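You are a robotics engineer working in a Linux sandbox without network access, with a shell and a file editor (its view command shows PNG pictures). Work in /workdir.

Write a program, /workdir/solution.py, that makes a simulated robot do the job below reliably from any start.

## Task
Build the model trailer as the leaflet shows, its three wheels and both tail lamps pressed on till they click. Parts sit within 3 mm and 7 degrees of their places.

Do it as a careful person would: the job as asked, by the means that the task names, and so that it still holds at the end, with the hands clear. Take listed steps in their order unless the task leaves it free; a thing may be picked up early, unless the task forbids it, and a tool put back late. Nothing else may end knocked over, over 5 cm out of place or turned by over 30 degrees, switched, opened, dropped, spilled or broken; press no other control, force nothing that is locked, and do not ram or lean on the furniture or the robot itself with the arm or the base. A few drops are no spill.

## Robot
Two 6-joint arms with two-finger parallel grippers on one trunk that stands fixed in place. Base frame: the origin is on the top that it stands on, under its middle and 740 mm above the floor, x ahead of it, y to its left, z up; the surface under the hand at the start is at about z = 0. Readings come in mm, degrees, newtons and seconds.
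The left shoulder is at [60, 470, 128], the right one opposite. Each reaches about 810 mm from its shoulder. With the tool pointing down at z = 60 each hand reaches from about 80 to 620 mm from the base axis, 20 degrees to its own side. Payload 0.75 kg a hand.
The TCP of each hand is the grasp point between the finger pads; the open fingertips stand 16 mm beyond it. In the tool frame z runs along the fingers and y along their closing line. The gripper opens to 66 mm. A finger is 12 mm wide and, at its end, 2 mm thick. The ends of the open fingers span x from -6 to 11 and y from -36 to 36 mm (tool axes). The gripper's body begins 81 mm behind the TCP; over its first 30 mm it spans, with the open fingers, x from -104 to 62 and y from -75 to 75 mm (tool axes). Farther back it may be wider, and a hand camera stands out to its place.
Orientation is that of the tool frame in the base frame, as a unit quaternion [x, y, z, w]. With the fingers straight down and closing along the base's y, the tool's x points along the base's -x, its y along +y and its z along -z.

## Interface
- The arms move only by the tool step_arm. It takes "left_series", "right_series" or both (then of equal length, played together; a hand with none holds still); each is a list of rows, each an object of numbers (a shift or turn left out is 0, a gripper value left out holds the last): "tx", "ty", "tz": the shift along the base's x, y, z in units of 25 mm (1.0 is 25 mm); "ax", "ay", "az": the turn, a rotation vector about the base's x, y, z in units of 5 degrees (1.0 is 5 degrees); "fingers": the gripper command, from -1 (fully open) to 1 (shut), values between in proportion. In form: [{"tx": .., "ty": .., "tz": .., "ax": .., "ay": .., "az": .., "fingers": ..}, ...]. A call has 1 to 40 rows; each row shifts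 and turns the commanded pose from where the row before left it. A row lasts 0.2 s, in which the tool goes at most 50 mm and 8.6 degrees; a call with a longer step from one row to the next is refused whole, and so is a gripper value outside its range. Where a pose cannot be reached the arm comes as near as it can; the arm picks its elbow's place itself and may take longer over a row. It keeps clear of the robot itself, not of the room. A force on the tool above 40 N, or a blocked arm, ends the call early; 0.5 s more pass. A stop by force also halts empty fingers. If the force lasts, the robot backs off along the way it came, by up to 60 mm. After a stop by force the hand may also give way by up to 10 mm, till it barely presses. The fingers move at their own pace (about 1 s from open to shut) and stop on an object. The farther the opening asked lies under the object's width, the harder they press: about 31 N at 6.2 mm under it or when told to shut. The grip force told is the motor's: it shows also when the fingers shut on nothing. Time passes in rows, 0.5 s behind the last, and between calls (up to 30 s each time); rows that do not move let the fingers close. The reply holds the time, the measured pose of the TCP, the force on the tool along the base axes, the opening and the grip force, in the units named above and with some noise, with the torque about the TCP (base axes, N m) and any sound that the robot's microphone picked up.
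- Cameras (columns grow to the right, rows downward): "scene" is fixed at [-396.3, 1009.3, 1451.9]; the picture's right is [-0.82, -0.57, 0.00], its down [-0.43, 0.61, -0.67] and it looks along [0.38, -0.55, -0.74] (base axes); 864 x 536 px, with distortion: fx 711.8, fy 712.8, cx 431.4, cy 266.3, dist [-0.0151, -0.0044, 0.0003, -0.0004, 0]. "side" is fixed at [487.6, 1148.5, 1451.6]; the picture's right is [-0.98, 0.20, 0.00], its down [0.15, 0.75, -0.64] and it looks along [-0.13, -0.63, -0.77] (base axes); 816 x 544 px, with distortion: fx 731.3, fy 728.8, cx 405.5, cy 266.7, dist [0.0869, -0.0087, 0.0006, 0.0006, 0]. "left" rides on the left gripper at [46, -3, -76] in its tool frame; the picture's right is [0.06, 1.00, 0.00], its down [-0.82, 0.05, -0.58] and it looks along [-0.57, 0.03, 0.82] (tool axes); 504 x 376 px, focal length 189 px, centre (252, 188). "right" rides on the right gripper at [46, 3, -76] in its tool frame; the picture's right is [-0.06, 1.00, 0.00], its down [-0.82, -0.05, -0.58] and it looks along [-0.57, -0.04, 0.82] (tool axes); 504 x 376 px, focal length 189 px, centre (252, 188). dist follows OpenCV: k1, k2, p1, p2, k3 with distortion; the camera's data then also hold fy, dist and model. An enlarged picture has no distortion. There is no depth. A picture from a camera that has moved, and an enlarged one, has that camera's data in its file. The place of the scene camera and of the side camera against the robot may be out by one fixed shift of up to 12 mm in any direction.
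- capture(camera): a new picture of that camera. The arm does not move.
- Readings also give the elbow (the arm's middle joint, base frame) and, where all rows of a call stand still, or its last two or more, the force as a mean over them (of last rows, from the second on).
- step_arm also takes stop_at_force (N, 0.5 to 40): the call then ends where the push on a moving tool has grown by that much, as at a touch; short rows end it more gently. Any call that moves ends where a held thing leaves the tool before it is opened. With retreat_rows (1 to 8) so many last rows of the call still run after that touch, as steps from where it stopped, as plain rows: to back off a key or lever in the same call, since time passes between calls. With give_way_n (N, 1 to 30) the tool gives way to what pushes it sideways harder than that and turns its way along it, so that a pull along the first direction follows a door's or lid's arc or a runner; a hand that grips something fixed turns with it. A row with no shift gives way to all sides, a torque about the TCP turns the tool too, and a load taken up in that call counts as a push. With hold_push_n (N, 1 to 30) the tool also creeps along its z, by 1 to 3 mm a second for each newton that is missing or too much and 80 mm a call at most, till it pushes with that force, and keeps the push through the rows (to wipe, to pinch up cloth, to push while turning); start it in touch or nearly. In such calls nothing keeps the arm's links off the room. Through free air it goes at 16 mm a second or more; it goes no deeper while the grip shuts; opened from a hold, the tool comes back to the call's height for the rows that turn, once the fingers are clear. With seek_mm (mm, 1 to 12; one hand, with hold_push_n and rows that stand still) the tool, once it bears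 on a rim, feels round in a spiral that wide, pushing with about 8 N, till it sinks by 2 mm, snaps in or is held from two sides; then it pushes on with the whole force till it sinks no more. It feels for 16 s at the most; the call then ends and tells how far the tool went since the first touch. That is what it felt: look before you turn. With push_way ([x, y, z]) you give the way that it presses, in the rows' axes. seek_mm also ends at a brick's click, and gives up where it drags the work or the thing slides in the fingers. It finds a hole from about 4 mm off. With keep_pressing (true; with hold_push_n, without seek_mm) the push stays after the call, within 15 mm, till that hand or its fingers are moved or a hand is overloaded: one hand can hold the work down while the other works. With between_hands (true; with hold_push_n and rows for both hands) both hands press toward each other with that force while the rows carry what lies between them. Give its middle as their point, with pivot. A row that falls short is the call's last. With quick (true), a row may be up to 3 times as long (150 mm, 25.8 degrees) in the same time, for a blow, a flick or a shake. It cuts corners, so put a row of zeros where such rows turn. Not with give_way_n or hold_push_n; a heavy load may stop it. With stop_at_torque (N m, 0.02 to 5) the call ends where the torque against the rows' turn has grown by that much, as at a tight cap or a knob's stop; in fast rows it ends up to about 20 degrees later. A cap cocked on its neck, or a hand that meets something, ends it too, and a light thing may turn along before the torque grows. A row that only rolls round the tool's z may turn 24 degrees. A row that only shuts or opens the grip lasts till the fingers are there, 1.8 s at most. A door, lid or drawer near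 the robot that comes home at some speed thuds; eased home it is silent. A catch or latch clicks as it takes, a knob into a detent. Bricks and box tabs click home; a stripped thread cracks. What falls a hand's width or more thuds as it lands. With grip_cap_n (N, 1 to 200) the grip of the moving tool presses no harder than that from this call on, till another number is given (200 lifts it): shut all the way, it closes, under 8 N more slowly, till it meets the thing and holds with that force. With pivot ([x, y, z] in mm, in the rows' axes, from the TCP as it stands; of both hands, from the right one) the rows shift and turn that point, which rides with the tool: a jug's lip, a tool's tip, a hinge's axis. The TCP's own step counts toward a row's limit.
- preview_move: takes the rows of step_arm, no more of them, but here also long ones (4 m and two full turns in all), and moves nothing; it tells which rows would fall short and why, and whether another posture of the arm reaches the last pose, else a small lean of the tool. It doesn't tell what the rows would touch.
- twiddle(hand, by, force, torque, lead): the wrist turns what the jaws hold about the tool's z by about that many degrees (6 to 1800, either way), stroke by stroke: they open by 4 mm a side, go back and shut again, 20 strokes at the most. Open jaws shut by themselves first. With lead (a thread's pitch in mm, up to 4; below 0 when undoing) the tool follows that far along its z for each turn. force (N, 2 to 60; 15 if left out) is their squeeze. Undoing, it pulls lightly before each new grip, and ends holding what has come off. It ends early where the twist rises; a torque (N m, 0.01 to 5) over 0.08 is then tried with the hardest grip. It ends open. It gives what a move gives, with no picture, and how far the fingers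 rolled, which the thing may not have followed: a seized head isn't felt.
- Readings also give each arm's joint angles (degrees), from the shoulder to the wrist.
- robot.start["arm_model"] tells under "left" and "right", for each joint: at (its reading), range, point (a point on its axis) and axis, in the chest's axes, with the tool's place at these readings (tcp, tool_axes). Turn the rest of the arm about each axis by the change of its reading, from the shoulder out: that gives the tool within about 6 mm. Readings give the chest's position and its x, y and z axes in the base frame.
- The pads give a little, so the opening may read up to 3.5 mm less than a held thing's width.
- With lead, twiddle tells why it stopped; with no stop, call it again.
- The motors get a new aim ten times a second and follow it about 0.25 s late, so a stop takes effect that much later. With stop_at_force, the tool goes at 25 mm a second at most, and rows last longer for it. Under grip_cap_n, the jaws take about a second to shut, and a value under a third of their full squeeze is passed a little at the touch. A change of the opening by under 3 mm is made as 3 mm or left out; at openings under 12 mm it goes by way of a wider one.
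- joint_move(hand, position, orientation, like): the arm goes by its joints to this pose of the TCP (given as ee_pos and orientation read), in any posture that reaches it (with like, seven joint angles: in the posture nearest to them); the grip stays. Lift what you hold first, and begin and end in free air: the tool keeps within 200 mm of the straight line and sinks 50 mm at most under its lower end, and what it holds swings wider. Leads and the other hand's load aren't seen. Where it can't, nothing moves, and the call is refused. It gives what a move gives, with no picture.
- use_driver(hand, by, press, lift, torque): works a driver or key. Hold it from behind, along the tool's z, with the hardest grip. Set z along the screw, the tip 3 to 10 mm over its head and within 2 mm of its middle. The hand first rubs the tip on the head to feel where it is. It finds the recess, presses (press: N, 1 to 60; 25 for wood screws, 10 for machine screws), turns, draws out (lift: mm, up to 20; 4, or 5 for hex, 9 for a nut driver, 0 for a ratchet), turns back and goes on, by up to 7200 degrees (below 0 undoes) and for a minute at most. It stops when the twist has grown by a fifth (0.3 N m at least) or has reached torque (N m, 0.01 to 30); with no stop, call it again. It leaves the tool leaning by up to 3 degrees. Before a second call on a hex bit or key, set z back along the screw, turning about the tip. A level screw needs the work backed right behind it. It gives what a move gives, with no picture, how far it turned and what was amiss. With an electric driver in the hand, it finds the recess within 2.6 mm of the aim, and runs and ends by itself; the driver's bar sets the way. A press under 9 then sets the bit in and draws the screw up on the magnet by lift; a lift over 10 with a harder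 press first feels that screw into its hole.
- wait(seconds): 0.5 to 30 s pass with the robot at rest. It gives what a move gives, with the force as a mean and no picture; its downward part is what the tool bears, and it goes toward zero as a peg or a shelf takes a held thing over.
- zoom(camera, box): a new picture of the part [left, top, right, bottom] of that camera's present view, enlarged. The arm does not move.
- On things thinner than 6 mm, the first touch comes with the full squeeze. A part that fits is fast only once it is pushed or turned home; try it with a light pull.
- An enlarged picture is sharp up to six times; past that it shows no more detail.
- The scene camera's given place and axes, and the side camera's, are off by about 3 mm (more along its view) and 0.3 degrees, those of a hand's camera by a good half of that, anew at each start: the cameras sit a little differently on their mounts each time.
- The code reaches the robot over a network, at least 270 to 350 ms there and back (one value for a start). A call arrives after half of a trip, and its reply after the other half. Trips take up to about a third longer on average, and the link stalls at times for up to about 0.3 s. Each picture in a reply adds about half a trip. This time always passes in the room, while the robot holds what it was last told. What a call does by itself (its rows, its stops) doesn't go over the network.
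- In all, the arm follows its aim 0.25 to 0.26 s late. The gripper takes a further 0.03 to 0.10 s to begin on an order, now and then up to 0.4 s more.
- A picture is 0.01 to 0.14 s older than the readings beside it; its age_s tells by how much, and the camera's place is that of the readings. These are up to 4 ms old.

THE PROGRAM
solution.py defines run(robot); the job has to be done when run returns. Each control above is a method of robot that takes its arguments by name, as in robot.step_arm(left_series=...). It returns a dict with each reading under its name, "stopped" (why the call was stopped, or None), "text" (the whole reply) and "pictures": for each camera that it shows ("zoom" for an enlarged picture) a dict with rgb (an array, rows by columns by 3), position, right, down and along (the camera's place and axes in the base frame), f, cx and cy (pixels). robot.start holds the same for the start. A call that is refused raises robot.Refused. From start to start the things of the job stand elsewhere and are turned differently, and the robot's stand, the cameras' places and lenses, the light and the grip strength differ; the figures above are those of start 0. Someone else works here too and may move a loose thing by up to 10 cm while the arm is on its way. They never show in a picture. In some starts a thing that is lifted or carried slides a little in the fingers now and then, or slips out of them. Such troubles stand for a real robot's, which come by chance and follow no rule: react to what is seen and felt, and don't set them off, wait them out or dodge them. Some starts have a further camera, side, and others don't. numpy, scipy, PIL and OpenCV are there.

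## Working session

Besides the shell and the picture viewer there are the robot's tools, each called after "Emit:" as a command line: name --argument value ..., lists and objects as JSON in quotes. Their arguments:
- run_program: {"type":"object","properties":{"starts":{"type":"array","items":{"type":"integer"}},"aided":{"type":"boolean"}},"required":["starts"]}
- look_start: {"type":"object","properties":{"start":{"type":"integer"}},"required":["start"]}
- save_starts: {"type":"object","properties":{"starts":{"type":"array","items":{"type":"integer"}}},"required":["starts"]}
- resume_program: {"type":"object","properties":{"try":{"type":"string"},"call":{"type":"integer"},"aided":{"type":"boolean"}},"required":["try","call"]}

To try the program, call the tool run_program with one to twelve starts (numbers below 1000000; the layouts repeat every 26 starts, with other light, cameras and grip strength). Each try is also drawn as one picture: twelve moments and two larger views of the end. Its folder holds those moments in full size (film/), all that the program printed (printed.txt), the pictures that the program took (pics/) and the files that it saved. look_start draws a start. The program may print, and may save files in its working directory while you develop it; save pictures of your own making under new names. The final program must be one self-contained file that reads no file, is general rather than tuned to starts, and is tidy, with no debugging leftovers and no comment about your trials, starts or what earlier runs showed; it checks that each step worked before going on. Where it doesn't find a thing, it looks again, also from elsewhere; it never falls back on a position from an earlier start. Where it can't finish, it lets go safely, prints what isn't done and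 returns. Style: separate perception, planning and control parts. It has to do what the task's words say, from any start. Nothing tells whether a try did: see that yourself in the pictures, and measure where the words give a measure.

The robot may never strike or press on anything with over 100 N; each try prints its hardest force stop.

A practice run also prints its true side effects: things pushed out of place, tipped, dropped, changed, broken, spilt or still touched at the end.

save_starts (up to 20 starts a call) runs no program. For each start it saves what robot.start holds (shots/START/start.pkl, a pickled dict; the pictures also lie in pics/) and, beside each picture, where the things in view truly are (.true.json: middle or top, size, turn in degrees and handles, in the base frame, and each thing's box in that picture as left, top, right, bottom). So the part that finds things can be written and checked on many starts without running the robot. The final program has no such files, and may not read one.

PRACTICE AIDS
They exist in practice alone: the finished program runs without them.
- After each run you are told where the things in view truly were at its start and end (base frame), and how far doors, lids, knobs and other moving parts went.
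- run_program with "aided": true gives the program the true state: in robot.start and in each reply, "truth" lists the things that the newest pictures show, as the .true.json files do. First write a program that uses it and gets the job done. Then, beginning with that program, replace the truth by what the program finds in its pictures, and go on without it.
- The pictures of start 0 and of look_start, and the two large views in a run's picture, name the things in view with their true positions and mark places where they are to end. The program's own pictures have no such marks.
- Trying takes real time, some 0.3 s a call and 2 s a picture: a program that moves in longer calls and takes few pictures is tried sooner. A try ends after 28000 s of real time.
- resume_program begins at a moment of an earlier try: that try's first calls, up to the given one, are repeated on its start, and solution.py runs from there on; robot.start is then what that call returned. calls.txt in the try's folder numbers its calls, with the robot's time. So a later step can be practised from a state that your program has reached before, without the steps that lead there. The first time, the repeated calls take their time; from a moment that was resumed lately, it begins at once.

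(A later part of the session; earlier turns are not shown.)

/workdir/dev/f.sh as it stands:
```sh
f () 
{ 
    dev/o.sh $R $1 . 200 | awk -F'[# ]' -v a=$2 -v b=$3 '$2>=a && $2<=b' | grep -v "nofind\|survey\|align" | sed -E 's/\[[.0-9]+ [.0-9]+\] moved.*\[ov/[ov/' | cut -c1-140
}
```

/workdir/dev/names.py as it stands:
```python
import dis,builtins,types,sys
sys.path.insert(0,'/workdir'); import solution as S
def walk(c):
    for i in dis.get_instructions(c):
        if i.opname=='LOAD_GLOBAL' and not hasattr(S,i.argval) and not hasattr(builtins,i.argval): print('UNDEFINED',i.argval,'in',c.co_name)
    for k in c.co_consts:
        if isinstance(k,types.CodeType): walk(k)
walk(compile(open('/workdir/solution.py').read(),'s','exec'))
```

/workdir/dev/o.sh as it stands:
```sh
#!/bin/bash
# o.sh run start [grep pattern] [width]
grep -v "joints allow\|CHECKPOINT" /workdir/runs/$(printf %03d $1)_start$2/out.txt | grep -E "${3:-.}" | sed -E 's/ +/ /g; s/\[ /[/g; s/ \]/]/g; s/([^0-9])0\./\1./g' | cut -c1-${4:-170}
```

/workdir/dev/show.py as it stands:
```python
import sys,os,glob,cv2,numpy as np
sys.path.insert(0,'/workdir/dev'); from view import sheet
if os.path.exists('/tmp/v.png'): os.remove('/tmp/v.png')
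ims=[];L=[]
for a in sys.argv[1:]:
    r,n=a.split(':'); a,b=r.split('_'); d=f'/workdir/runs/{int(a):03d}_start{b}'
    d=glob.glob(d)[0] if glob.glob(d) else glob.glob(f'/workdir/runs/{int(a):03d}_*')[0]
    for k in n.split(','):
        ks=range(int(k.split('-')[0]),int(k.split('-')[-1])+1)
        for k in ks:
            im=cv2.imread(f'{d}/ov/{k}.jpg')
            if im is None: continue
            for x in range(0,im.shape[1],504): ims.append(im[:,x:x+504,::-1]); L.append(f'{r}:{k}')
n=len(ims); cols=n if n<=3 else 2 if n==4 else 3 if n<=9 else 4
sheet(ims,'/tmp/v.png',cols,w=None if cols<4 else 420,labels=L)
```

Emit:
run_program --starts '[104,106,108,109,110,111,114,119,120,122]' --aided true

```text
start 104: the program ran to its end; ended at 2477 s after 1372 calls; force stops 0; side effects: none; picture: runs/026_start104/film.png
truly, at the start (base frame, mm): trailer chassis middle [226.0, -16.0, 46.0], turned 41.0 degrees; trailer mudguard middle [472.0, 371.0, 13.0], turned 97.0 degrees; long side board middle [370.0, 350.0, 22.0], turned -90.0 degrees; short end board middle [370.0, 224.0, 22.0], turned -90.0 degrees; jerry can middle [250.0, -220.0, 26.0], turned -125.0 degrees; trailer mudguard middle [157.0, 301.0, 13.0], turned 22.0 degrees; long side board middle [430.0, 350.0, 22.0], turned -90.0 degrees; short end board middle [430.0, 224.0, 22.0], turned -90.0 degrees; jerry can middle [172.0, -206.0, 20.0], turned -178.0 degrees; model gas bottle middle [143.0, -262.0, 19.0], turned 160.0 degrees; model tool chest middle [299.0, -262.0, 18.0], turned -87.0 degrees; roof rack middle [413.0, -326.0, 21.0], turned -87.0 degrees; roof tent case middle [306.0, -382.0, 16.0], turned -87.0 degrees; trailer wheel middle [235.0, 393.0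, 32.0], turned -90.0 degrees; trailer wheel middle [235.0, 308.0, 32.0], turned -90.0 degrees; trailer wheel middle [235.0, 223.0, 32.0], turned -90.0 degrees
truly, at the end (base frame, mm): trailer chassis middle [292.0, 28.0, 46.0], turned 179.0 degrees; trailer mudguard middle [227.0, 94.0, 53.0], turned -1.0 degrees; long side board middle [235.0, 72.0, 62.0], turned -1.0 degrees; short end board middle [160.0, 30.0, 62.0], turned -90.0 degrees; jerry can middle [334.0, 59.0, 66.0], turned -180.0 degrees; trailer mudguard middle [226.0, -35.0, 53.0], turned 179.0 degrees; long side board middle [234.0, -14.0, 62.0], turned -1.0 degrees; short end board middle [310.0, 28.0, 62.0], turned -91.0 degrees; jerry can middle [333.0, -2.0, 66.0], turned -1.0 degrees; model gas bottle middle [334.0, 28.0, 65.0], turned 158.0 degrees; model tool chest middle [235.0, 29.0, 58.0], turned -1.0 degrees; roof rack middle [235.0, 29.0, 85.0], turned -1.0 degrees; roof tent case middle [234.0, 28.0, 96.0], turned 179.0 degrees; trailer wheel middle [226.0, -30.0, 27.0], turned -1.0 degrees; trailer wheel middle [228.0, 88.0, 27.0], turned 179.0 degrees; trailer wheel middle [379.0, 27.0, 51.0], turned 32.0 degrees
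The trailer is built.

start 106: the program ran to its end; ended at 2241 s after 1303 calls; force stops 0; side effects: none; picture: runs/026_start106/film.png
truly, at the start (base frame, mm): trailer chassis middle [312.0, -24.0, 46.0], turned 87.0 degrees; trailer mudguard middle [300.0, 372.0, 15.0], turned -90.0 degrees; long side board middle [370.0, 350.0, 22.0], turned -90.0 degrees; short end board middle [370.0, 224.0, 22.0], turned -90.0 degrees; jerry can middle [234.0, -231.0, 26.0], turned -95.0 degrees; trailer mudguard middle [300.0, 248.0, 15.0], turned -90.0 degrees; long side board middle [430.0, 350.0, 22.0], turned -90.0 degrees; short end board middle [430.0, 224.0, 22.0], turned -90.0 degrees; jerry can middle [143.0, -239.0, 20.0], turned 151.0 degrees; model gas bottle middle [226.0, -333.0, 25.0], turned -95.0 degrees; model tool chest middle [297.0, -267.0, 18.0], turned -95.0 degrees; roof rack middle [400.0, -346.0, 21.0], turned -95.0 degrees; roof tent case middle [286.0, -386.0, 16.0], turned -95.0 degrees; trailer wheel middle [236.0, 393.0, 32.0], turned -90.0 degrees; trailer wheel middle [236.0, 308.0, 32.0], turned -90.0 degrees; trailer wheel middle [236.0, 223.0, 32.0], turned -90.0 degrees
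truly, at the end (base frame, mm): trailer chassis middle [298.0, 21.0, 46.0], turned 179.0 degrees; trailer mudguard middle [232.0, -42.0, 53.0], turned -1.0 degrees; long side board middle [242.0, 65.0, 62.0], turned -1.0 degrees; short end board middle [166.0, 23.0, 62.0], turned -91.0 degrees; jerry can middle [339.0, -10.0, 66.0], turned -1.0 degrees; trailer mudguard middle [234.0, 86.0, 53.0], turned -1.0 degrees; long side board middle [240.0, -21.0, 62.0], turned -1.0 degrees; short end board middle [316.0, 21.0, 62.0], turned -91.0 degrees; jerry can middle [340.0, 51.0, 66.0], turned -1.0 degrees; model gas bottle middle [339.0, 21.0, 65.0], turned -64.0 degrees; model tool chest middle [241.0, 23.0, 58.0], turned -1.0 degrees; roof rack middle [241.0, 22.0, 85.0], turned -1.0 degrees; roof tent case middle [241.0, 21.0, 96.0], turned 179.0 degrees; trailer wheel middle [234.0, 81.0, 27.0], turned 179.0 degrees; trailer wheel middle [232.0, -37.0, 27.0], turned -1.0 degrees; trailer wheel middle [385.0, 20.0, 51.0], turned 29.0 degrees
The trailer is built.

start 108: the program ran to its end; ended at 3098 s after 1936 calls; force stops 0; side effects: none; picture: runs/026_start108/film.png
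truly, at the start (base frame, mm): trailer chassis middle [339.0, 1.0, 46.0], turned -91.0 degrees; trailer mudguard middle [300.0, 372.0, 15.0], turned -90.0 degrees; long side board middle [370.0, 350.0, 22.0], turned -90.0 degrees; short end board middle [370.0, 224.0, 22.0], turned -90.0 degrees; jerry can middle [220.0, -230.0, 26.0], turned -90.0 degrees; trailer mudguard middle [153.0, 237.0, 13.0], turned -33.0 degrees; long side board middle [430.0, 350.0, 22.0], turned -90.0 degrees; short end board middle [430.0, 224.0, 22.0], turned -90.0 degrees; jerry can middle [167.0, -208.0, 20.0], turned 121.0 degrees; model gas bottle middle [220.0, -332.0, 25.0], turned -90.0 degrees; model tool chest middle [285.0, -260.0, 18.0], turned -90.0 degrees; roof rack middle [395.0, -330.0, 21.0], turned -90.0 degrees; roof tent case middle [285.0, -380.0, 16.0], turned -90.0 degrees; trailer wheel middle [235.0, 393.0, 32.0], turned -90.0 degrees; trailer wheel middle [235.0, 308.0, 32.0], turned -90.0 degrees; trailer wheel middle [235.0, 223.0, 32.0], turned -90.0 degrees
truly, at the end (base frame, mm): trailer chassis middle [301.0, 25.0, 46.0], turned 180.0 degrees; trailer mudguard middle [219.0, -86.0, 9.0], turned 11.0 degrees; long side board middle [245.0, 89.0, 64.0], turned 0.0 degrees; short end board middle [319.0, 25.0, 62.0], turned -90.0 degrees; jerry can middle [260.0, 172.0, 11.0], turned 90.0 degrees; trailer mudguard middle [236.0, 89.0, 53.0], turned 0.0 degrees; long side board middle [429.0, 351.0, 22.0], turned -90.0 degrees; short end board middle [170.0, 25.0, 62.0], turned -90.0 degrees; jerry can middle [343.0, -5.0, 66.0], turned 0.0 degrees; model gas bottle middle [447.0, 126.0, 19.0], turned 68.0 degrees; model tool chest middle [244.0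, 58.0, 58.0], turned -1.0 degrees; roof rack middle [244.0, 25.0, 85.0], turned 180.0 degrees; roof tent case middle [244.0, 25.0, 96.0], turned 180.0 degrees; trailer wheel middle [388.0, 25.0, 51.0], turned 105.0 degrees; trailer wheel middle [236.0, -34.0, 27.0], turned 0.0 degrees; trailer wheel middle [236.0, 84.0, 27.0], turned 180.0 degrees
Not done: left side board, right side board.

start 109: the program ran to its end; ended at 511 s after 263 calls; force stops 0; side effects: none; picture: runs/026_start109/film.png
truly, at the start (base frame, mm): trailer chassis middle [243.0, 23.0, 46.0], turned 22.0 degrees; trailer mudguard middle [300.0, 372.0, 15.0], turned -90.0 degrees; long side board middle [370.0, 350.0, 22.0], turned -90.0 degrees; short end board middle [370.0, 224.0, 22.0], turned -90.0 degrees; jerry can middle [142.0, -215.0, 20.0], turned -74.0 degrees; trailer mudguard middle [150.0, 263.0, 12.0], turned -10.0 degrees; long side board middle [430.0, 350.0, 22.0], turned -90.0 degrees; short end board middle [430.0, 224.0, 22.0], turned -90.0 degrees; jerry can middle [230.0, -271.0, 26.0], turned -93.0 degrees; model gas bottle middle [227.0, -323.0, 25.0], turned -93.0 degrees; model tool chest middle [296.0, -255.0, 18.0], turned -93.0 degrees; roof rack middle [402.0, -331.0, 21.0], turned -93.0 degrees; roof tent case middle [289.0, -375.0, 16.0], turned -93.0 degrees; trailer wheel middle [235.0, 393.0, 32.0], turned -90.0 degrees; trailer wheel middle [235.0, 308.0, 32.0], turned -90.0 degrees; trailer wheel middle [235.0, 223.0, 32.0], turned -90.0 degrees
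truly, at the end (base frame, mm): trailer chassis middle [300.0, 19.0, 46.0], turned 179.0 degrees; trailer mudguard middle [300.0, 372.0, 15.0], turned -90.0 degrees; long side board middle [370.0, 350.0, 22.0], turned -90.0 degrees; short end board middle [370.0, 224.0, 22.0], turned -90.0 degrees; jerry can middle [142.0, -215.0, 20.0], turned -74.0 degrees; trailer mudguard middle [150.0, 263.0, 12.0], turned -10.0 degrees; long side board middle [430.0, 350.0, 22.0], turned -90.0 degrees; short end board middle [430.0, 224.0, 22.0], turned -90.0 degrees; jerry can middle [230.0, -271.0, 26.0], turned -93.0 degrees; model gas bottle middle [227.0, -323.0, 25.0], turned -93.0 degrees; model tool chest middle [296.0, -255.0, 18.0], turned -93.0 degrees; roof rack middle [402.0, -331.0, 21.0], turned -93.0 degrees; roof tent case middle [289.0, -375.0, 16.0], turned -93.0 degrees; trailer wheel middle [235.0, 393.0, 32.0], turned -90.0 degrees; trailer wheel middle [235.0, 308.0, 32.0], turned -90.0 degrees; trailer wheel middle [235.0, 223.0, 32.0], turned -90.0 degrees
Giving up: steps failed.
Not done: left wheel, right wheel, left mudguard, right mudguard, left tail lamp, right tail lamp, tool chest, left jerry can, right jerry can, gas bottle, spare wheel, left side board, right side board, front end board, rear end board, roof rack, tent case.

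start 110: the program ran to its end; ended at 2231 s after 1267 calls; force stops 0; side effects: none; picture: runs/026_start110/film.png
truly, at the start (base frame, mm): trailer chassis middle [298.0, -15.0, 46.0], turned -162.0 degrees; trailer mudguard middle [300.0, 372.0, 15.0], turned -90.0 degrees; long side board middle [370.0, 350.0, 22.0], turned -90.0 degrees; short end board middle [370.0, 224.0, 22.0], turned -90.0 degrees; jerry can middle [220.0, -230.0, 26.0], turned -90.0 degrees; trailer mudguard middle [162.0, 350.0, 9.0], turned -88.0 degrees; long side board middle [430.0, 350.0, 22.0], turned -90.0 degrees; short end board middle [430.0, 224.0, 22.0], turned -90.0 degrees; jerry can middle [162.0, -206.0, 20.0], turned -149.0 degrees; model gas bottle middle [220.0, -332.0, 25.0], turned -90.0 degrees; model tool chest middle [285.0, -260.0, 18.0], turned -90.0 degrees; roof rack middle [395.0, -330.0, 21.0], turned -90.0 degrees; roof tent case middle [285.0, -380.0, 16.0], turned -90.0 degrees; trailer wheel middle [236.0, 393.0, 32.0], turned -90.0 degrees; trailer wheel middle [236.0, 308.0, 32.0], turned -90.0 degrees; trailer wheel middle [236.0, 223.0, 32.0], turned -90.0 degrees
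truly, at the end (base frame, mm): trailer chassis middle [310.0, 26.0, 46.0], turned 180.0 degrees; trailer mudguard middle [246.0, 90.0, 53.0], turned 0.0 degrees; long side board middle [253.0, -16.0, 62.0], turned 0.0 degrees; short end board middle [328.0, 26.0, 62.0], turned -90.0 degrees; jerry can middle [352.0, -4.0, 66.0], turned 180.0 degrees; trailer mudguard middle [245.0, -37.0, 53.0], turned 0.0 degrees; long side board middle [253.0, 70.0, 62.0], turned 0.0 degrees; short end board middle [178.0, 27.0, 62.0], turned -90.0 degrees; jerry can middle [352.0, 56.0, 66.0], turned 180.0 degrees; model gas bottle middle [353.0, 26.0, 65.0], turned -90.0 degrees; model tool chest middle [254.0, 26.0, 58.0], turned 0.0 degrees; roof rack middle [253.0, 27.0, 85.0], turned 0.0 degrees; roof tent case middle [277.0, -103.0, 25.0], turned 107.0 degrees; trailer wheel middle [397.0, 26.0, 51.0], turned 135.0 degrees; trailer wheel middle [245.0, -33.0, 27.0], turned 0.0 degrees; trailer wheel middle [245.0, 85.0, 27.0], turned 180.0 degrees
Not done: tent case.

start 111: the program ran to its end; ended at 2983 s after 1546 calls; force stops 1, the hardest at 40 N; side effects: none; picture: runs/026_start111/film.png
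truly, at the start (base frame, mm): trailer chassis middle [296.0, 33.0, 46.0], turned -160.0 degrees; trailer mudguard middle [300.0, 372.0, 15.0], turned -90.0 degrees; long side board middle [370.0, 350.0, 22.0], turned -90.0 degrees; short end board middle [370.0, 224.0, 22.0], turned -90.0 degrees; jerry can middle [220.0, -230.0, 26.0], turned -90.0 degrees; trailer mudguard middle [171.0, 301.0, 12.0], turned -93.0 degrees; long side board middle [430.0, 350.0, 22.0], turned -90.0 degrees; short end board middle [430.0, 224.0, 22.0], turned -90.0 degrees; jerry can middle [143.0, -232.0, 20.0], turned 18.0 degrees; model gas bottle middle [220.0, -332.0, 25.0], turned -90.0 degrees; model tool chest middle [285.0, -260.0, 18.0], turned -90.0 degrees; roof rack middle [395.0, -330.0, 21.0], turned -90.0 degrees; roof tent case middle [285.0, -380.0, 16.0], turned -90.0 degrees; trailer wheel middle [235.0, 393.0, 32.0], turned -90.0 degrees; trailer wheel middle [235.0, 223.0, 32.0], turned -90.0 degrees; tail lamp middle [220.0, -385.0, 13.0], turned -90.0 degrees
truly, at the end (base frame, mm): trailer chassis middle [303.0, 26.0, 46.0], turned -180.0 degrees; trailer mudguard middle [238.0, 90.0, 53.0], turned 0.0 degrees; long side board middle [246.0, -17.0, 62.0], turned -180.0 degrees; short end board middle [172.0, 26.0, 62.0], turned -90.0 degrees; jerry can middle [345.0, -4.0, 66.0], turned 0.0 degrees; trailer mudguard middle [238.0, -38.0, 53.0], turned 0.0 degrees; long side board middle [246.0, 69.0, 62.0], turned 0.0 degrees; short end board middle [321.0, 26.0, 62.0], turned -90.0 degrees; jerry can middle [345.0, 57.0, 66.0], turned 1.0 degrees; model gas bottle middle [345.0, 26.0, 65.0], turned -74.0 degrees; model tool chest middle [246.0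, 26.0, 58.0], turned 0.0 degrees; roof rack middle [246.0, 26.0, 85.0], turned 0.0 degrees; roof tent case middle [246.0, 25.0, 96.0], turned -180.0 degrees; trailer wheel middle [239.0, -33.0, 27.0], turned 0.0 degrees; trailer wheel middle [238.0, 85.0, 27.0], turned -180.0 degrees; trailer wheel middle [390.0, 27.0, 51.0], turned 60.0 degrees
The trailer is built.

start 114: the program ran to its end; ended at 2879 s after 1436 calls; force stops 0; side effects: none; picture: runs/026_start114/film.png
truly, at the start (base frame, mm): trailer chassis middle [310.0, -23.0, 46.0], turned 151.0 degrees; trailer mudguard middle [300.0, 372.0, 15.0], turned -90.0 degrees; long side board middle [370.0, 350.0, 22.0], turned -90.0 degrees; short end board middle [370.0, 224.0, 22.0], turned -90.0 degrees; jerry can middle [210.0, -240.0, 26.0], turned -84.0 degrees; trailer mudguard middle [157.0, 232.0, 13.0], turned 154.0 degrees; long side board middle [430.0, 350.0, 22.0], turned -90.0 degrees; short end board middle [430.0, 224.0, 22.0], turned -90.0 degrees; jerry can middle [215.0, -289.0, 26.0], turned -84.0 degrees; model gas bottle middle [143.0, -320.0, 19.0], turned 44.0 degrees; model tool chest middle [278.0, -263.0, 18.0], turned -84.0 degrees; roof rack middle [394.0, -322.0, 21.0], turned -84.0 degrees; roof tent case middle [290.0, -382.0, 16.0], turned -84.0 degrees; trailer wheel middle [235.0, 393.0, 32.0], turned -90.0 degrees; trailer wheel middle [235.0, 308.0, 32.0], turned -90.0 degrees; trailer wheel middle [235.0, 223.0, 32.0], turned -90.0 degrees
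truly, at the end (base frame, mm): trailer chassis middle [302.0, 11.0, 46.0], turned -180.0 degrees; trailer mudguard middle [237.0, -53.0, 53.0], turned 0.0 degrees; long side board middle [392.0, 342.0, 8.0], turned -91.0 degrees; short end board middle [170.0, 12.0, 62.0], turned -90.0 degrees; jerry can middle [144.0, -151.0, 7.0], turned -1.0 degrees; trailer mudguard middle [237.0, 75.0, 53.0], turned 180.0 degrees; long side board middle [245.0, 55.0, 62.0], turned 0.0 degrees; short end board middle [320.0, 11.0, 62.0], turned -90.0 degrees; jerry can middle [344.0, 42.0, 66.0], turned 0.0 degrees; model gas bottle middle [344.0, 11.0, 65.0], turned -44.0 degrees; model tool chest middle [245.0, 11.0, 58.0], turned 0.0 degrees; roof rack middle [245.0, 11.0, 85.0], turned 0.0 degrees; roof tent case middle [245.0, 10.0, 96.0], turned -180.0 degrees; trailer wheel middle [389.0, 12.0, 51.0], turned -36.0 degrees; trailer wheel middle [237.0, -48.0, 27.0], turned 0.0 degrees; trailer wheel middle [237.0, 70.0, 27.0], turned 0.0 degrees
Not done: right jerry can, right side board.

start 119: the program ran to its end; ended at 3519 s after 1675 calls; force stops 0; side effects: none; picture: runs/026_start119/film.png
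truly, at the start (base frame, mm): trailer chassis middle [255.0, -53.0, 46.0], turned 9.0 degrees; trailer mudguard middle [250.0, 372.0, 15.0], turned -90.0 degrees; long side board middle [320.0, 350.0, 22.0], turned -90.0 degrees; short end board middle [320.0, 224.0, 22.0], turned -90.0 degrees; jerry can middle [187.0, -228.0, 26.0], turned -93.0 degrees; trailer mudguard middle [112.0, 316.0, 13.0], turned 133.0 degrees; long side board middle [380.0, 350.0, 22.0], turned -90.0 degrees; short end board middle [380.0, 224.0, 22.0], turned -90.0 degrees; jerry can middle [184.0, -278.0, 26.0], turned -93.0 degrees; model gas bottle middle [181.0, -330.0, 25.0], turned -93.0 degrees; model tool chest middle [250.0, -262.0, 18.0], turned -93.0 degrees; roof rack middle [356.0, -338.0, 21.0], turned -93.0 degrees; roof tent case middle [243.0, -382.0, 16.0], turned -93.0 degrees; trailer wheel middle [185.0, 393.0, 32.0], turned -90.0 degrees; trailer wheel middle [185.0, 308.0, 32.0], turned -90.0 degrees; trailer wheel middle [185.0, 223.0, 32.0], turned -90.0 degrees
truly, at the end (base frame, mm): trailer chassis middle [304.0, 21.0, 46.0], turned -179.0 degrees; trailer mudguard middle [149.0, 148.0, 9.0], turned -71.0 degrees; long side board middle [248.0, -23.0, 62.0], turned 2.0 degrees; short end board middle [332.0, 38.0, 62.0], turned -91.0 degrees; jerry can middle [347.0, -7.0, 66.0], turned -179.0 degrees; trailer mudguard middle [237.0, 84.0, 53.0], turned -179.0 degrees; long side board middle [245.0, 63.0, 62.0], turned 1.0 degrees; short end board middle [322.0, 22.0, 62.0], turned -89.0 degrees; jerry can middle [345.0, 53.0, 66.0], turned 0.0 degrees; model gas bottle middle [346.0, 23.0, 65.0], turned -167.0 degrees; model tool chest middle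 [247.0, 20.0, 58.0], turned 1.0 degrees; roof rack middle [246.0, 20.0, 85.0], turned 1.0 degrees; roof tent case middle [246.0, 20.0, 96.0], turned -178.0 degrees; trailer wheel middle [240.0, -39.0, 27.0], turned 1.0 degrees; trailer wheel middle [237.0, 79.0, 27.0], turned -179.0 degrees; trailer wheel middle [391.0, 24.0, 51.0], turned -136.0 degrees
Not done: right mudguard, rear end board.

start 120: the program ran to its end; ended at 2229 s after 1146 calls; force stops 0; side effects: none; picture: runs/026_start120/film.png
truly, at the start (base frame, mm): trailer chassis middle [303.0, 35.0, 46.0], turned -162.0 degrees; trailer mudguard middle [300.0, 372.0, 15.0], turned -90.0 degrees; long side board middle [370.0, 350.0, 22.0], turned -90.0 degrees; short end board middle [370.0, 224.0, 22.0], turned -90.0 degrees; jerry can middle [219.0, -205.0, 26.0], turned -21.0 degrees; trailer mudguard middle [300.0, 248.0, 15.0], turned -90.0 degrees; long side board middle [430.0, 350.0, 22.0], turned -90.0 degrees; short end board middle [430.0, 224.0, 22.0], turned -90.0 degrees; jerry can middle [149.0, -285.0, 20.0], turned -179.0 degrees; model gas bottle middle [220.0, -332.0, 25.0], turned -90.0 degrees; model tool chest middle [285.0, -260.0, 18.0], turned -90.0 degrees; roof rack middle [395.0, -330.0, 21.0], turned -90.0 degrees; roof tent case middle [285.0, -380.0, 16.0], turned -90.0 degrees; trailer wheel middle [235.0, 393.0, 32.0], turned -90.0 degrees; trailer wheel middle [235.0, 308.0, 32.0], turned -90.0 degrees; trailer wheel middle [235.0, 223.0, 32.0], turned -90.0 degrees
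truly, at the end (base frame, mm): trailer chassis middle [300.0, 26.0, 46.0], turned -179.0 degrees; trailer mudguard middle [236.0, -40.0, 53.0], turned 1.0 degrees; long side board middle [244.0, -17.0, 62.0], turned -179.0 degrees; short end board middle [328.0, 45.0, 62.0], turned -91.0 degrees; jerry can middle [283.0, 39.0, 56.0], turned -3.0 degrees; trailer mudguard middle [234.0, 89.0, 53.0], turned 1.0 degrees; long side board middle [242.0, 68.0, 62.0], turned 1.0 degrees; short end board middle [318.0, 27.0, 62.0], turned -89.0 degrees; jerry can middle [341.0, 58.0, 66.0], turned -1.0 degrees; model gas bottle middle [342.0, 27.0, 65.0], turned -76.0 degrees; model tool chest middle [243.0, 25.0, 58.0], turned 0.0 degrees; roof rack middle [395.0, -330.0, 21.0], turned -90.0 degrees; roof tent case middle [285.0, -380.0, 16.0], turned -90.0 degrees; trailer wheel middle [157.0, -139.0, 25.0], turned -119.0 degrees; trailer wheel middle [236.0, -34.0, 27.0], turned 1.0 degrees; trailer wheel middle [234.0, 84.0, 27.0], turned -179.0 degrees
Giving up: steps failed.
Not done: right jerry can, spare wheel, rear end board, roof rack, tent case.

start 122: the program ran to its end; ended at 3038 s after 1572 calls; force stops 1, the hardest at 47 N; side effects: none; picture: runs/026_start122/film.png
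truly, at the start (base frame, mm): trailer chassis middle [251.0, -2.0, 46.0], turned -32.0 degrees; trailer mudguard middle [300.0, 372.0, 15.0], turned -90.0 degrees; long side board middle [370.0, 350.0, 22.0], turned -90.0 degrees; short end board middle [370.0, 224.0, 22.0], turned -90.0 degrees; jerry can middle [246.0, -216.0, 26.0], turned -96.0 degrees; trailer mudguard middle [300.0, 248.0, 15.0], turned -90.0 degrees; long side board middle [430.0, 350.0, 22.0], turned -90.0 degrees; short end board middle [430.0, 224.0, 22.0], turned -90.0 degrees; jerry can middle [241.0, -266.0, 26.0], turned -96.0 degrees; model gas bottle middle [236.0, -318.0, 25.0], turned -96.0 degrees; model tool chest middle [308.0, -253.0, 18.0], turned -96.0 degrees; roof rack middle [410.0, -334.0, 21.0], turned -96.0 degrees; roof tent case middle [295.0, -372.0, 16.0], turned -96.0 degrees; trailer wheel middle [235.0, 393.0, 32.0], turned -90.0 degrees; trailer wheel middle [235.0, 308.0, 32.0], turned -90.0 degrees; trailer wheel middle [235.0, 223.0, 32.0], turned -90.0 degrees
truly, at the end (base frame, mm): trailer chassis middle [302.0, 27.0, 46.0], turned 179.0 degrees; trailer mudguard middle [239.0, 92.0, 53.0], turned -1.0 degrees; long side board middle [246.0, 71.0, 62.0], turned -1.0 degrees; short end board middle [170.0, 30.0, 62.0], turned -91.0 degrees; jerry can middle [385.0, 11.0, 7.0], turned 67.0 degrees; trailer mudguard middle [236.0, -35.0, 53.0], turned -1.0 degrees; long side board middle [244.0, -15.0, 62.0], turned -1.0 degrees; short end board middle [320.0, 27.0, 62.0], turned -91.0 degrees; jerry can middle [344.0, 57.0, 66.0], turned -1.0 degrees; model gas bottle middle [344.0, 26.0, 65.0], turned -67.0 degrees; model tool chest middle [245.0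, 28.0, 58.0], turned -1.0 degrees; roof rack middle [245.0, 28.0, 85.0], turned -1.0 degrees; roof tent case middle [346.0, -118.0, 10.0], turned 128.0 degrees; trailer wheel middle [238.0, 87.0, 27.0], turned 179.0 degrees; trailer wheel middle [236.0, -31.0, 27.0], turned 179.0 degrees; trailer wheel middle [388.0, 26.0, 62.0], turned -107.0 degrees
Not done: right jerry can, tent case.
```

```bash
cd /workdir; for s in 108 109 ; do echo "== $s"; dev/o.sh 26 $s "TROUBLE [^d]|DONE.*False|DONE tent|Traceback|DROP|fallen .* True|NOTFOUND" 125; done
```

```text
== 108
#249 433s DROP mudguard row 10/16 [211. 123. 153.] gap .0 [ov85]
#373 637s DROP tail lamp row 6/22 [256. -304. 164.] gap .0 [ov109]
#513 846s DROP tool chest row 15/20 [266. -14. 148.] gap .0 [ov137]
#587 965s DROP jerry can row 10/24 [226. -83. 188.] gap .0 [ov152]
#706 1159s TROUBLE the grip missed the jerry can
#832 1449s DROP wheel row 27/40 [208. 269. 146.] gap .0 [ov197]
#1554 2454s DONE left side board False wall 3411 cpu 293 pics 827
#1654 2611s DROP roof rack row 11/18 [343. -81. 141.] gap .0 [ov353]
#1730 2728s TROUBLE the chassis was not seen
#1843 2935s TROUBLE the long board lies otherwise than it seemed
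#1867 2984s DROP tent case row 18/26 [313. -70. 163.] gap .0 [ov392]
#1930 3083s DONE tent case True wall 4212 cpu 347 pics 1015
== 109
#108 204s TROUBLE the robot stopped: stopped in row 3 (left hand): the held thing left the tool; the commanded pose is now th
#119 225s TROUBLE the chassis was not seen
#127 242s TROUBLE the chassis was not seen
#135 258s TROUBLE the chassis was not seen
#143 274s TROUBLE the chassis was not seen
#151 290s TROUBLE the chassis was not seen
#156 302s DONE left wheel False wall 328 cpu 48 pics 70
#160 308s TROUBLE the chassis was not seen
#171 330s TROUBLE the chassis was not seen
#179 346s TROUBLE the chassis was not seen
#187 362s TROUBLE the chassis was not seen
#195 378s TROUBLE the chassis was not seen
#203 394s TROUBLE the chassis was not seen
#208 405s DONE left mudguard False wall 418 cpu 61 pics 82
#212 412s TROUBLE the chassis was not seen
#223 433s TROUBLE the chassis was not seen
#231 449s TROUBLE the chassis was not seen
#239 465s TROUBLE the chassis was not seen
#247 480s TROUBLE the chassis was not seen
#255 496s TROUBLE the chassis was not seen
#259 507s DONE left tail lamp False wall 504 cpu 73 pics 94
```

```bash
cd /workdir; R=26; . dev/f.sh; f 109 95 130 | cut -c1-200; echo; f 108 1040 1560 | grep -E "plan|inspect|DONE" | cut -c1-190 | head -24
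```

```text
#97 178s track left .84 676 [-34.91 -54.8 .17 -.11 -.04 3.37] [ov54]
#97 178s bring left 51 [. . -1.] 32 [245. 22. 10.] 180.00
#100 185s track left .90 666 [.04 .37 -.04 .07 .05 -.13] [ov55]
#104 192s gripped chassis 50.60 [-.46 .77 -.72 -.1 -.04 .09]
#106 201s carried 50.60 [-4.4 10.3 -2.5]
#107 203s TEXT stopped in row 3 (left hand): the held thing left the tool; the commanded pose is now the measured one 
#108 204s TROUBLE the robot stopped: stopped in row 3 (left hand): the held thing left the tool; the commanded pose is now the measured one
#119 225s track left .58 711 [-18.53 29.97 .08 -.11 -.03 -26.22] [ov56]
#119 225s TROUBLE the chassis was not seen
#127 242s track left .59 717 [-18.29 30.02 .14 .02 -.09 -26.27] [ov57]
#127 242s TROUBLE the chassis was not seen

#1082 1836s inspect left side board .93 off [-.49 .37 24.07 .26 .01 .02] .93 [-.5 .46 24.08 .44 .01 .02] [.87 .82] [ov245]
#1082 1836s === plan long board left side board left 38.15 4 [. . -1.] [-65. 22. 89. -2. 69. -67.]
#1135 1905s inspect left side board .91 off [-.41 .37 24.04 .35 .01 .] .92 [-.42 .5 24.06 .6 .01 .01] [.88 .81] [ov255]
#1135 1905s === plan long board left side board left 38.14 4 [. . -1.] [-65. 22. 89. -2. 69. -67.]
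#1187 1973s inspect left side board .93 off [-.52 .36 24.04 .31 .02 .] .94 [-.53 .47 24.06 .52 .02 .01] [.87 .82] [ov265]
#1187 1973s === plan long board left side board left 38.14 4 [. . -1.] [-65. 22. 88. -2. 69. -67.]
#1234 2037s inspect left side board .91 off [-.53 .35 24.04 .3 .02 .01] .91 [-.55 .47 24.06 .51 .03 .01] [.88 .82] [ov274]
#1234 2037s === plan long board left side board left 38.14 4 [. . -1.] [-65. 22. 88. -2. 69. -67.]
#1287 2105s inspect left side board .93 off [-.52 .49 24.13 .27 -. .02] .93 [-.54 .62 24.15 .49 -. .02] [.87 .8] [ov284]
#1287 2105s === plan long board left side board left 38.14 4 [. . -1.] [-65. 22. 88. -2. 69. -68.]
#1335 2172s inspect left side board .93 off [-.47 .47 24.13 .31 .02 .02] .94 [-.48 .6 24.15 .54 .02 .03] [.88 .77] [ov293]
#1335 2172s === plan long board left side board left 38.14 4 [. . -1.] [-65. 22. 88. -2. 70. -67.]
#1382 2234s inspect left side board .94 off [-.53 .46 24.1 .3 .03 -.01] .94 [-.54 .58 24.12 .52 .03 -.01] [.86 .79] [ov302]
#1382 2234s === plan long board left side board left 38.14 4 [. . -1.] [-65. 22. 88. -2. 69. -67.]
#1439 2305s inspect left side board .93 off [-.5 .35 24.04 .31 .03 -.] .94 [-.51 .46 24.06 .5 .03 .] [.86 .8] [ov313]
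#1439 2305s === plan long board left side board left 38.15 4 [. . -1.] [-65. 22. 88. -2. 69. -67.]
#1486 2367s inspect left side board .93 off [-.21 .29 24.1 .21 .03 .07] .94 [-.21 .37 24.11 .36 .03 .08] [.87 .81] [ov322]
#1486 2367s === plan long board left side board left 38.15 4 [. . -1.] [-65. 22. 88. -2. 69. -67.]
#1548 2439s inspect left side board .93 off [-.53 .42 24.09 .26 -.01 .04] .93 [-.55 .54 24.11 .47 -.01 .04] [.85 .79] [ov334]
#1554 2454s DONE left side board False wall 3411 cpu 293 pics 827
#1554 2454s === plan short board front end board left 38.65 4 [. . -1.] [-60. 37. 63. -2. 80. 28.]
```

```bash
cd /workdir; R=26; . dev/f.sh; f 108 1000 1082 | cut -c1-190; python dev/show.py 26_109:55,56 26_108:245
```

```text
#1000 1736s gauge .85 off [-1.05 .62 33.44 .12 -.05 -.13] inhand [.61 .22 -.78 -.41 -.44 -.14] [ov230]
#1005 1739s gauge .89 off [.76 -.59 33.21 -.23 -.52 .01] inhand [-.29 -.04 .55 .08 .2 .08] [ov231]
#1010 1747s gauge .86 off [.01 -.09 25.75 -.81 -.52 .13] inhand [.16 .08 -.09 .17 -.27 .1] [ov232]
#1010 1747s ENTER left side board 0 sunk 6.25 [.49 -. -.15]
#1012 1754s push 2 [-1. 2.3 28.8] 3.00
#1016 1754s gauge .90 off [-.68 .31 23.19 .83 -.18 .22] inhand [.27 .1 -4.49 -.77 1.19 .19] [ov233]
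#1017 1759s push 5 [-1.4 6. 29.4] 3.00
#1021 1759s gauge .85 off [-.71 .18 23.05 1.5 -.36 .45] inhand [.66 -.12 -4.61 .1 1.02 -.14] [ov234]
#1030 1770s inspect left side board .93 off [-.49 .34 24.02 .33 .01 .03] .93 [-.51 .47 24.04 .57 .01 .03] [.88 .82] [ov235]
#1030 1770s === plan long board left side board left 38.15 4 [. . -1.] [-65. 22. 89. -2. 69. -67.]
#1033 1778s refit long board .87 [-.12 -.42 .02 .06 . -.02] bottom 71.02 [ov236]
#1036 1782s refit long board .95 [.78 .05 -.09 .28 -.01 -.] bottom 70.92 [ov237]
#1038 1787s gripped 3.00 4 miss [.36 .28 .18] [.35 .08 .77]
#1039 1789s hold 15.08
#1043 1796s track right .84 474 [.4 -.46 -.01 -.01 -.01 -.09] [ov238]
#1047 1796s gauge .82 off [.97 -.36 48.57 -.24 -.21 -.22] inhand [.69 -.12 -.89 .38 -.05 .06] [ov239]
#1047 1796s hold 14.11
#1052 1802s gauge .88 off [.49 -.88 33.88 .19 .08 .08] inhand [-.23 .03 .45 .12 .03 .09] [ov240]
#1057 1805s gauge .84 off [.64 -.08 32.17 .04 -.02 .04] inhand [.37 .1 -.43 -.28 -.27 -.1] [ov241]
#1062 1814s gauge .87 off [-.52 -.25 26.52 -.45 .02 -.16] inhand [-.07 .1 -.14 -.01 -.09 .02] [ov242]
#1062 1814s ENTER left side board 0 sunk 5.48 [-.1 -.2 .02]
#1064 1821s push 2 [-1.2 2.9 27.7] 3.00
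#1068 1821s gauge .89 off [-.69 .08 23.11 .53 -.21 .18] inhand [.07 .31 -3.15 -1.01 1.48 .3] [ov243]
#1069 1825s push 5 [-.3 4. 28.5] 3.00
#1073 1825s gauge .83 off [-.69 .04 22.92 2.02 -.42 .47] inhand [.75 -.3 -5.7 .37 1.39 -.18] [ov244]
#1082 1836s inspect left side board .93 off [-.49 .37 24.07 .26 .01 .02] .93 [-.5 .46 24.08 .44 .01 .02] [.87 .82] [ov245]
#1082 1836s === plan long board left side board left 38.15 4 [. . -1.] [-65. 22. 89. -2. 69. -67.]
```

View /tmp/v.png

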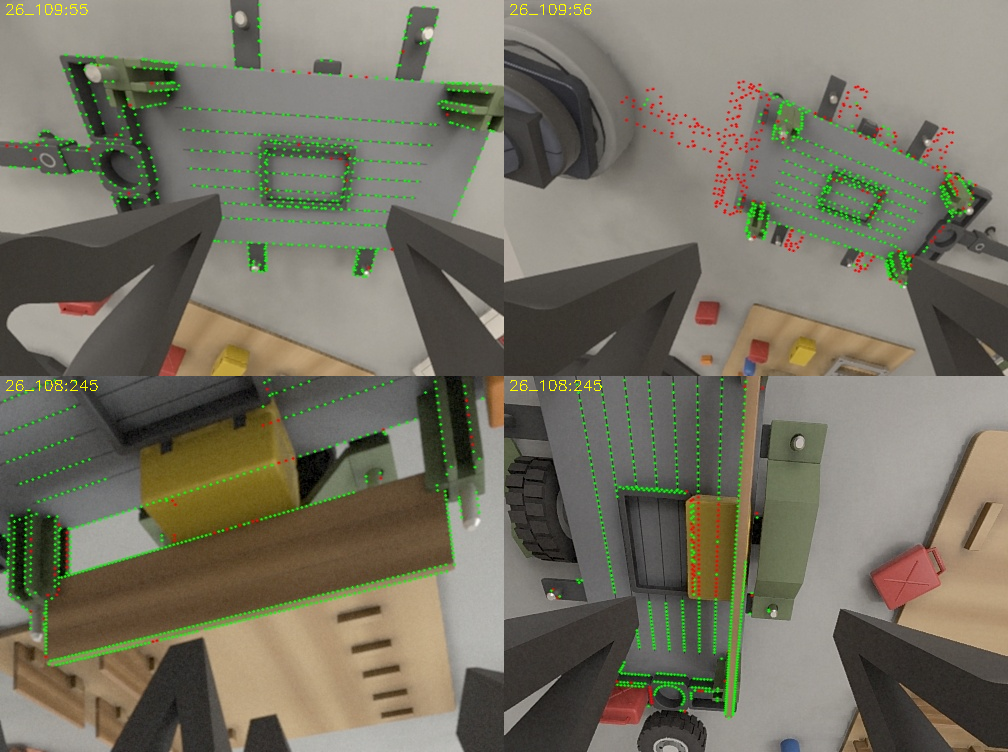

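```bash
cd /workdir; ls; wc -l src/*; cat dev/mk.sh; cat /tmp/x.py
```

```text
dev
pics
runs
shots
solution.py
src
start0
   111 src/00_head.py
    59 src/05_kin.py
   165 src/10_shape.py
    93 src/12_models.py
   157 src/14_parts.py
   296 src/20_vision.py
    73 src/25_calib.py
   186 src/28_detect.py
   236 src/30_eyes.py
   170 src/40_control.py
   111 src/42_routes.py
   347 src/44_grasps.py
   453 src/50_handling.py
   141 src/60_job.py
  2598 total
#!/bin/bash
# usage: mk.sh [experiment file]  -> solution.py with dev hooks
cd /workdir; { echo "import os; os.environ['OMP_NUM_THREADS']=os.environ['OPENBLAS_NUM_THREADS']='1'"; cat src/*.py dev/hooks.py $1; } > solution.py; python dev/names.py
PATIENCE=4
_do=do_step
def do_step(scene,seats):
    if seats is LEAFLET[0]: trace('missing',{k.name:n for k,n in missing_parts(scene).items() if n}); checkpoint(scene,'surveyed')
    try: _do(scene,seats); ok=True
    except Trouble:
        ok=False; stand_clear(scene); _S['bad']=_S.get('bad',0)+1
    trace('DONE',seats[0].name,ok,'wall',round(_time.time()-_S['t0']),'cpu',round(_time.process_time()),'pics',_S['pic'],'MB',__import__('resource').getrusage(0).ru_maxrss//1024); checkpoint(scene,seats[0].name)
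    if _S.get('bad',0)>=2: raise Trouble('two steps failed')
_run=run
def run(robot):
    try: _run(robot)
    except Exception: trace(_tb.format_exc())
```

```bash
cd /workdir; cat src/60_job*
```

```text
# =============================================================================
# The job
# =============================================================================

# How often a step of the leaflet may go wrong.
PATIENCE = 8


def fit_part(scene, seats):
    """Takes a loose part to one of these seats, or else moves one so that this can be done."""
    survey(scene, {seat.kind for seat in seats})
    supplied = [seat for seat in seats if any(part.kind is seat.kind for part in scene.loose)]
    if not supplied:
        raise Trouble(f"no {seats[0].kind.name} was found")
    plan, seat = plan_move(scene, supplied)
    if not plan:
        for part in [part for part in scene.loose if part.kind is supplied[0].kind]:
            scene.forget(part)
        raise Trouble(f"no grasp takes the {supplied[0].name} to its place")
    trace("=== plan", plan.part.kind.name, seat and seat.name, plan.arm.name, plan.score, plan.grasp.width, plan.grasp.T[:3, 2], plan.arm.joints(plan.target @ plan.grasp.T).round())
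    if plan.part.middle[1] * plan.arm.side < 150 or plan.arm.other.tool[1, 3] * plan.arm.side > -100:
        park(plan.arm.other)
    pick(scene, plan)
    if plan.sequel:
        hand_over(scene, plan)
    if seat:
        put_on(scene, (plan.sequel or plan).arm, seat)
    else:
        set_down(scene, plan.arm, plan.target)


def free_hands(scene):
    """Draws both hands off whatever they touch, and notes a part that has slipped out."""
    for arm in scene.arms:
        arm.relax()
        if arm.held and arm.gap < arm.held.grasp.width / 3:
            scene.last_places.append(arm.tool[:3, 3])
            arm.held = None
        if not arm.held and arm.tool[2, 3] < 130:
            let_go(arm)
    for arm in sorted(scene.arms, key=lambda a: bool(a.held)):
        park(arm)


def recover(scene):
    """Brings the hands clear after a step went wrong, and finds the chassis again."""
    free_hands(scene)
    arm = min(scene.arms, key=lambda a: bool(a.held))
    go(arm, viewpoint(arm, apply(scene.chassis, CHASSIS_MIDDLE), 0, 35, 330), OPEN)
    scene.track_chassis(arm)
    park(arm)


def put_away(scene, arm):
    """Sets down what a hand holds, the right way up if it can."""
    ways = [way_to_put(scene, arm, arm.held, arm.held.grasp, T) for T in resting_poses(scene, arm, arm.held)]
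    set_down(scene, arm, max(ways, key=lambda way: way[0])[1])


def advance(scene, seats, failures):
    """Does the next thing that this step of the leaflet needs."""
    empty = [seat for seat in seats if seat not in scene.mounted]
    askew = [seat for seat in seats if seat in scene.mounted and not seat.holds(scene.mounted[seat], 7 * seat.sideways)]
    holder = next((arm for arm in scene.arms if arm.held), None)
    if holder:
        suitable = [seat for seat in empty if seat.kind is holder.held.kind and way_to_seat(scene, holder, seat) is not None]
        if suitable and failures % 2:
            put_on(scene, holder, suitable[0])
        else:
            put_away(scene, holder)
    elif askew:
        scene.loose.append(Part(askew[0].kind, scene.chassis @ scene.mounted[askew[0]]))
        scene.mount(askew[0], None)
    elif empty:
        off = difference(scene.chassis, scene.work_pose)
        if norm(off[:2]) > 30 or abs(off[5]) > 12 or failures > 1:
            bring_chassis(scene)
        fit_part(scene, empty)
    elif seats[0].sideways:
        press_wheels(scene)
    else:
        press_down(scene, next(seat for seat in seats if not is_done(scene, seat)))


def is_done(scene, seat):
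    return seat in scene.mounted and seat.holds(scene.mounted[seat]) and (seat in scene.clicked or not seat.click)


def do_step(scene, seats):
    """Works at one step of the leaflet till it is done, or has gone wrong too often."""
    failures, shaken = 0, False
    for _ in range(4 * PATIENCE):
        try:
            if shaken:
                recover(scene)
            shaken = False
            if all(is_done(scene, seat) for seat in seats):
                return
            advance(scene, seats, failures)
        except Trouble as trouble:
            trace("TROUBLE", trouble)
            failures, shaken = failures + 1, True
            if failures >= PATIENCE:
                raise
    raise Trouble(f"the {seats[0].kind.name} would not sit in its place")


def prepare(scene):
    """Gets to know the arms, the room and the parts."""
    for step in (calibrate_arms, find_stand, survey):
        for tries_left in (2, 1, 0):
            try:
                step(scene)
                break
            except Trouble:
                if not tries_left:
                    raise


def stand_clear(scene):
    """Sets down whatever is still held, and takes both hands away."""
    with contextlib.suppress(Trouble):
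        free_hands(scene)
    for arm in scene.arms:
        with contextlib.suppress(Trouble):
            if arm.held:
                put_away(scene, arm)
            park(arm)


def run(robot):
    scene = Scene(Rig(robot))
    try:
        prepare(scene)
        for seats in LEAFLET:
            do_step(scene, seats)
    except Trouble as trouble:
        print(f"Giving up: {trouble}.")
    stand_clear(scene)
    undone = [seat.name for seat in SEATS if not is_done(scene, seat)]
    print(f"Not done: {', '.join(undone)}." if undone else "The trailer is built.")
```

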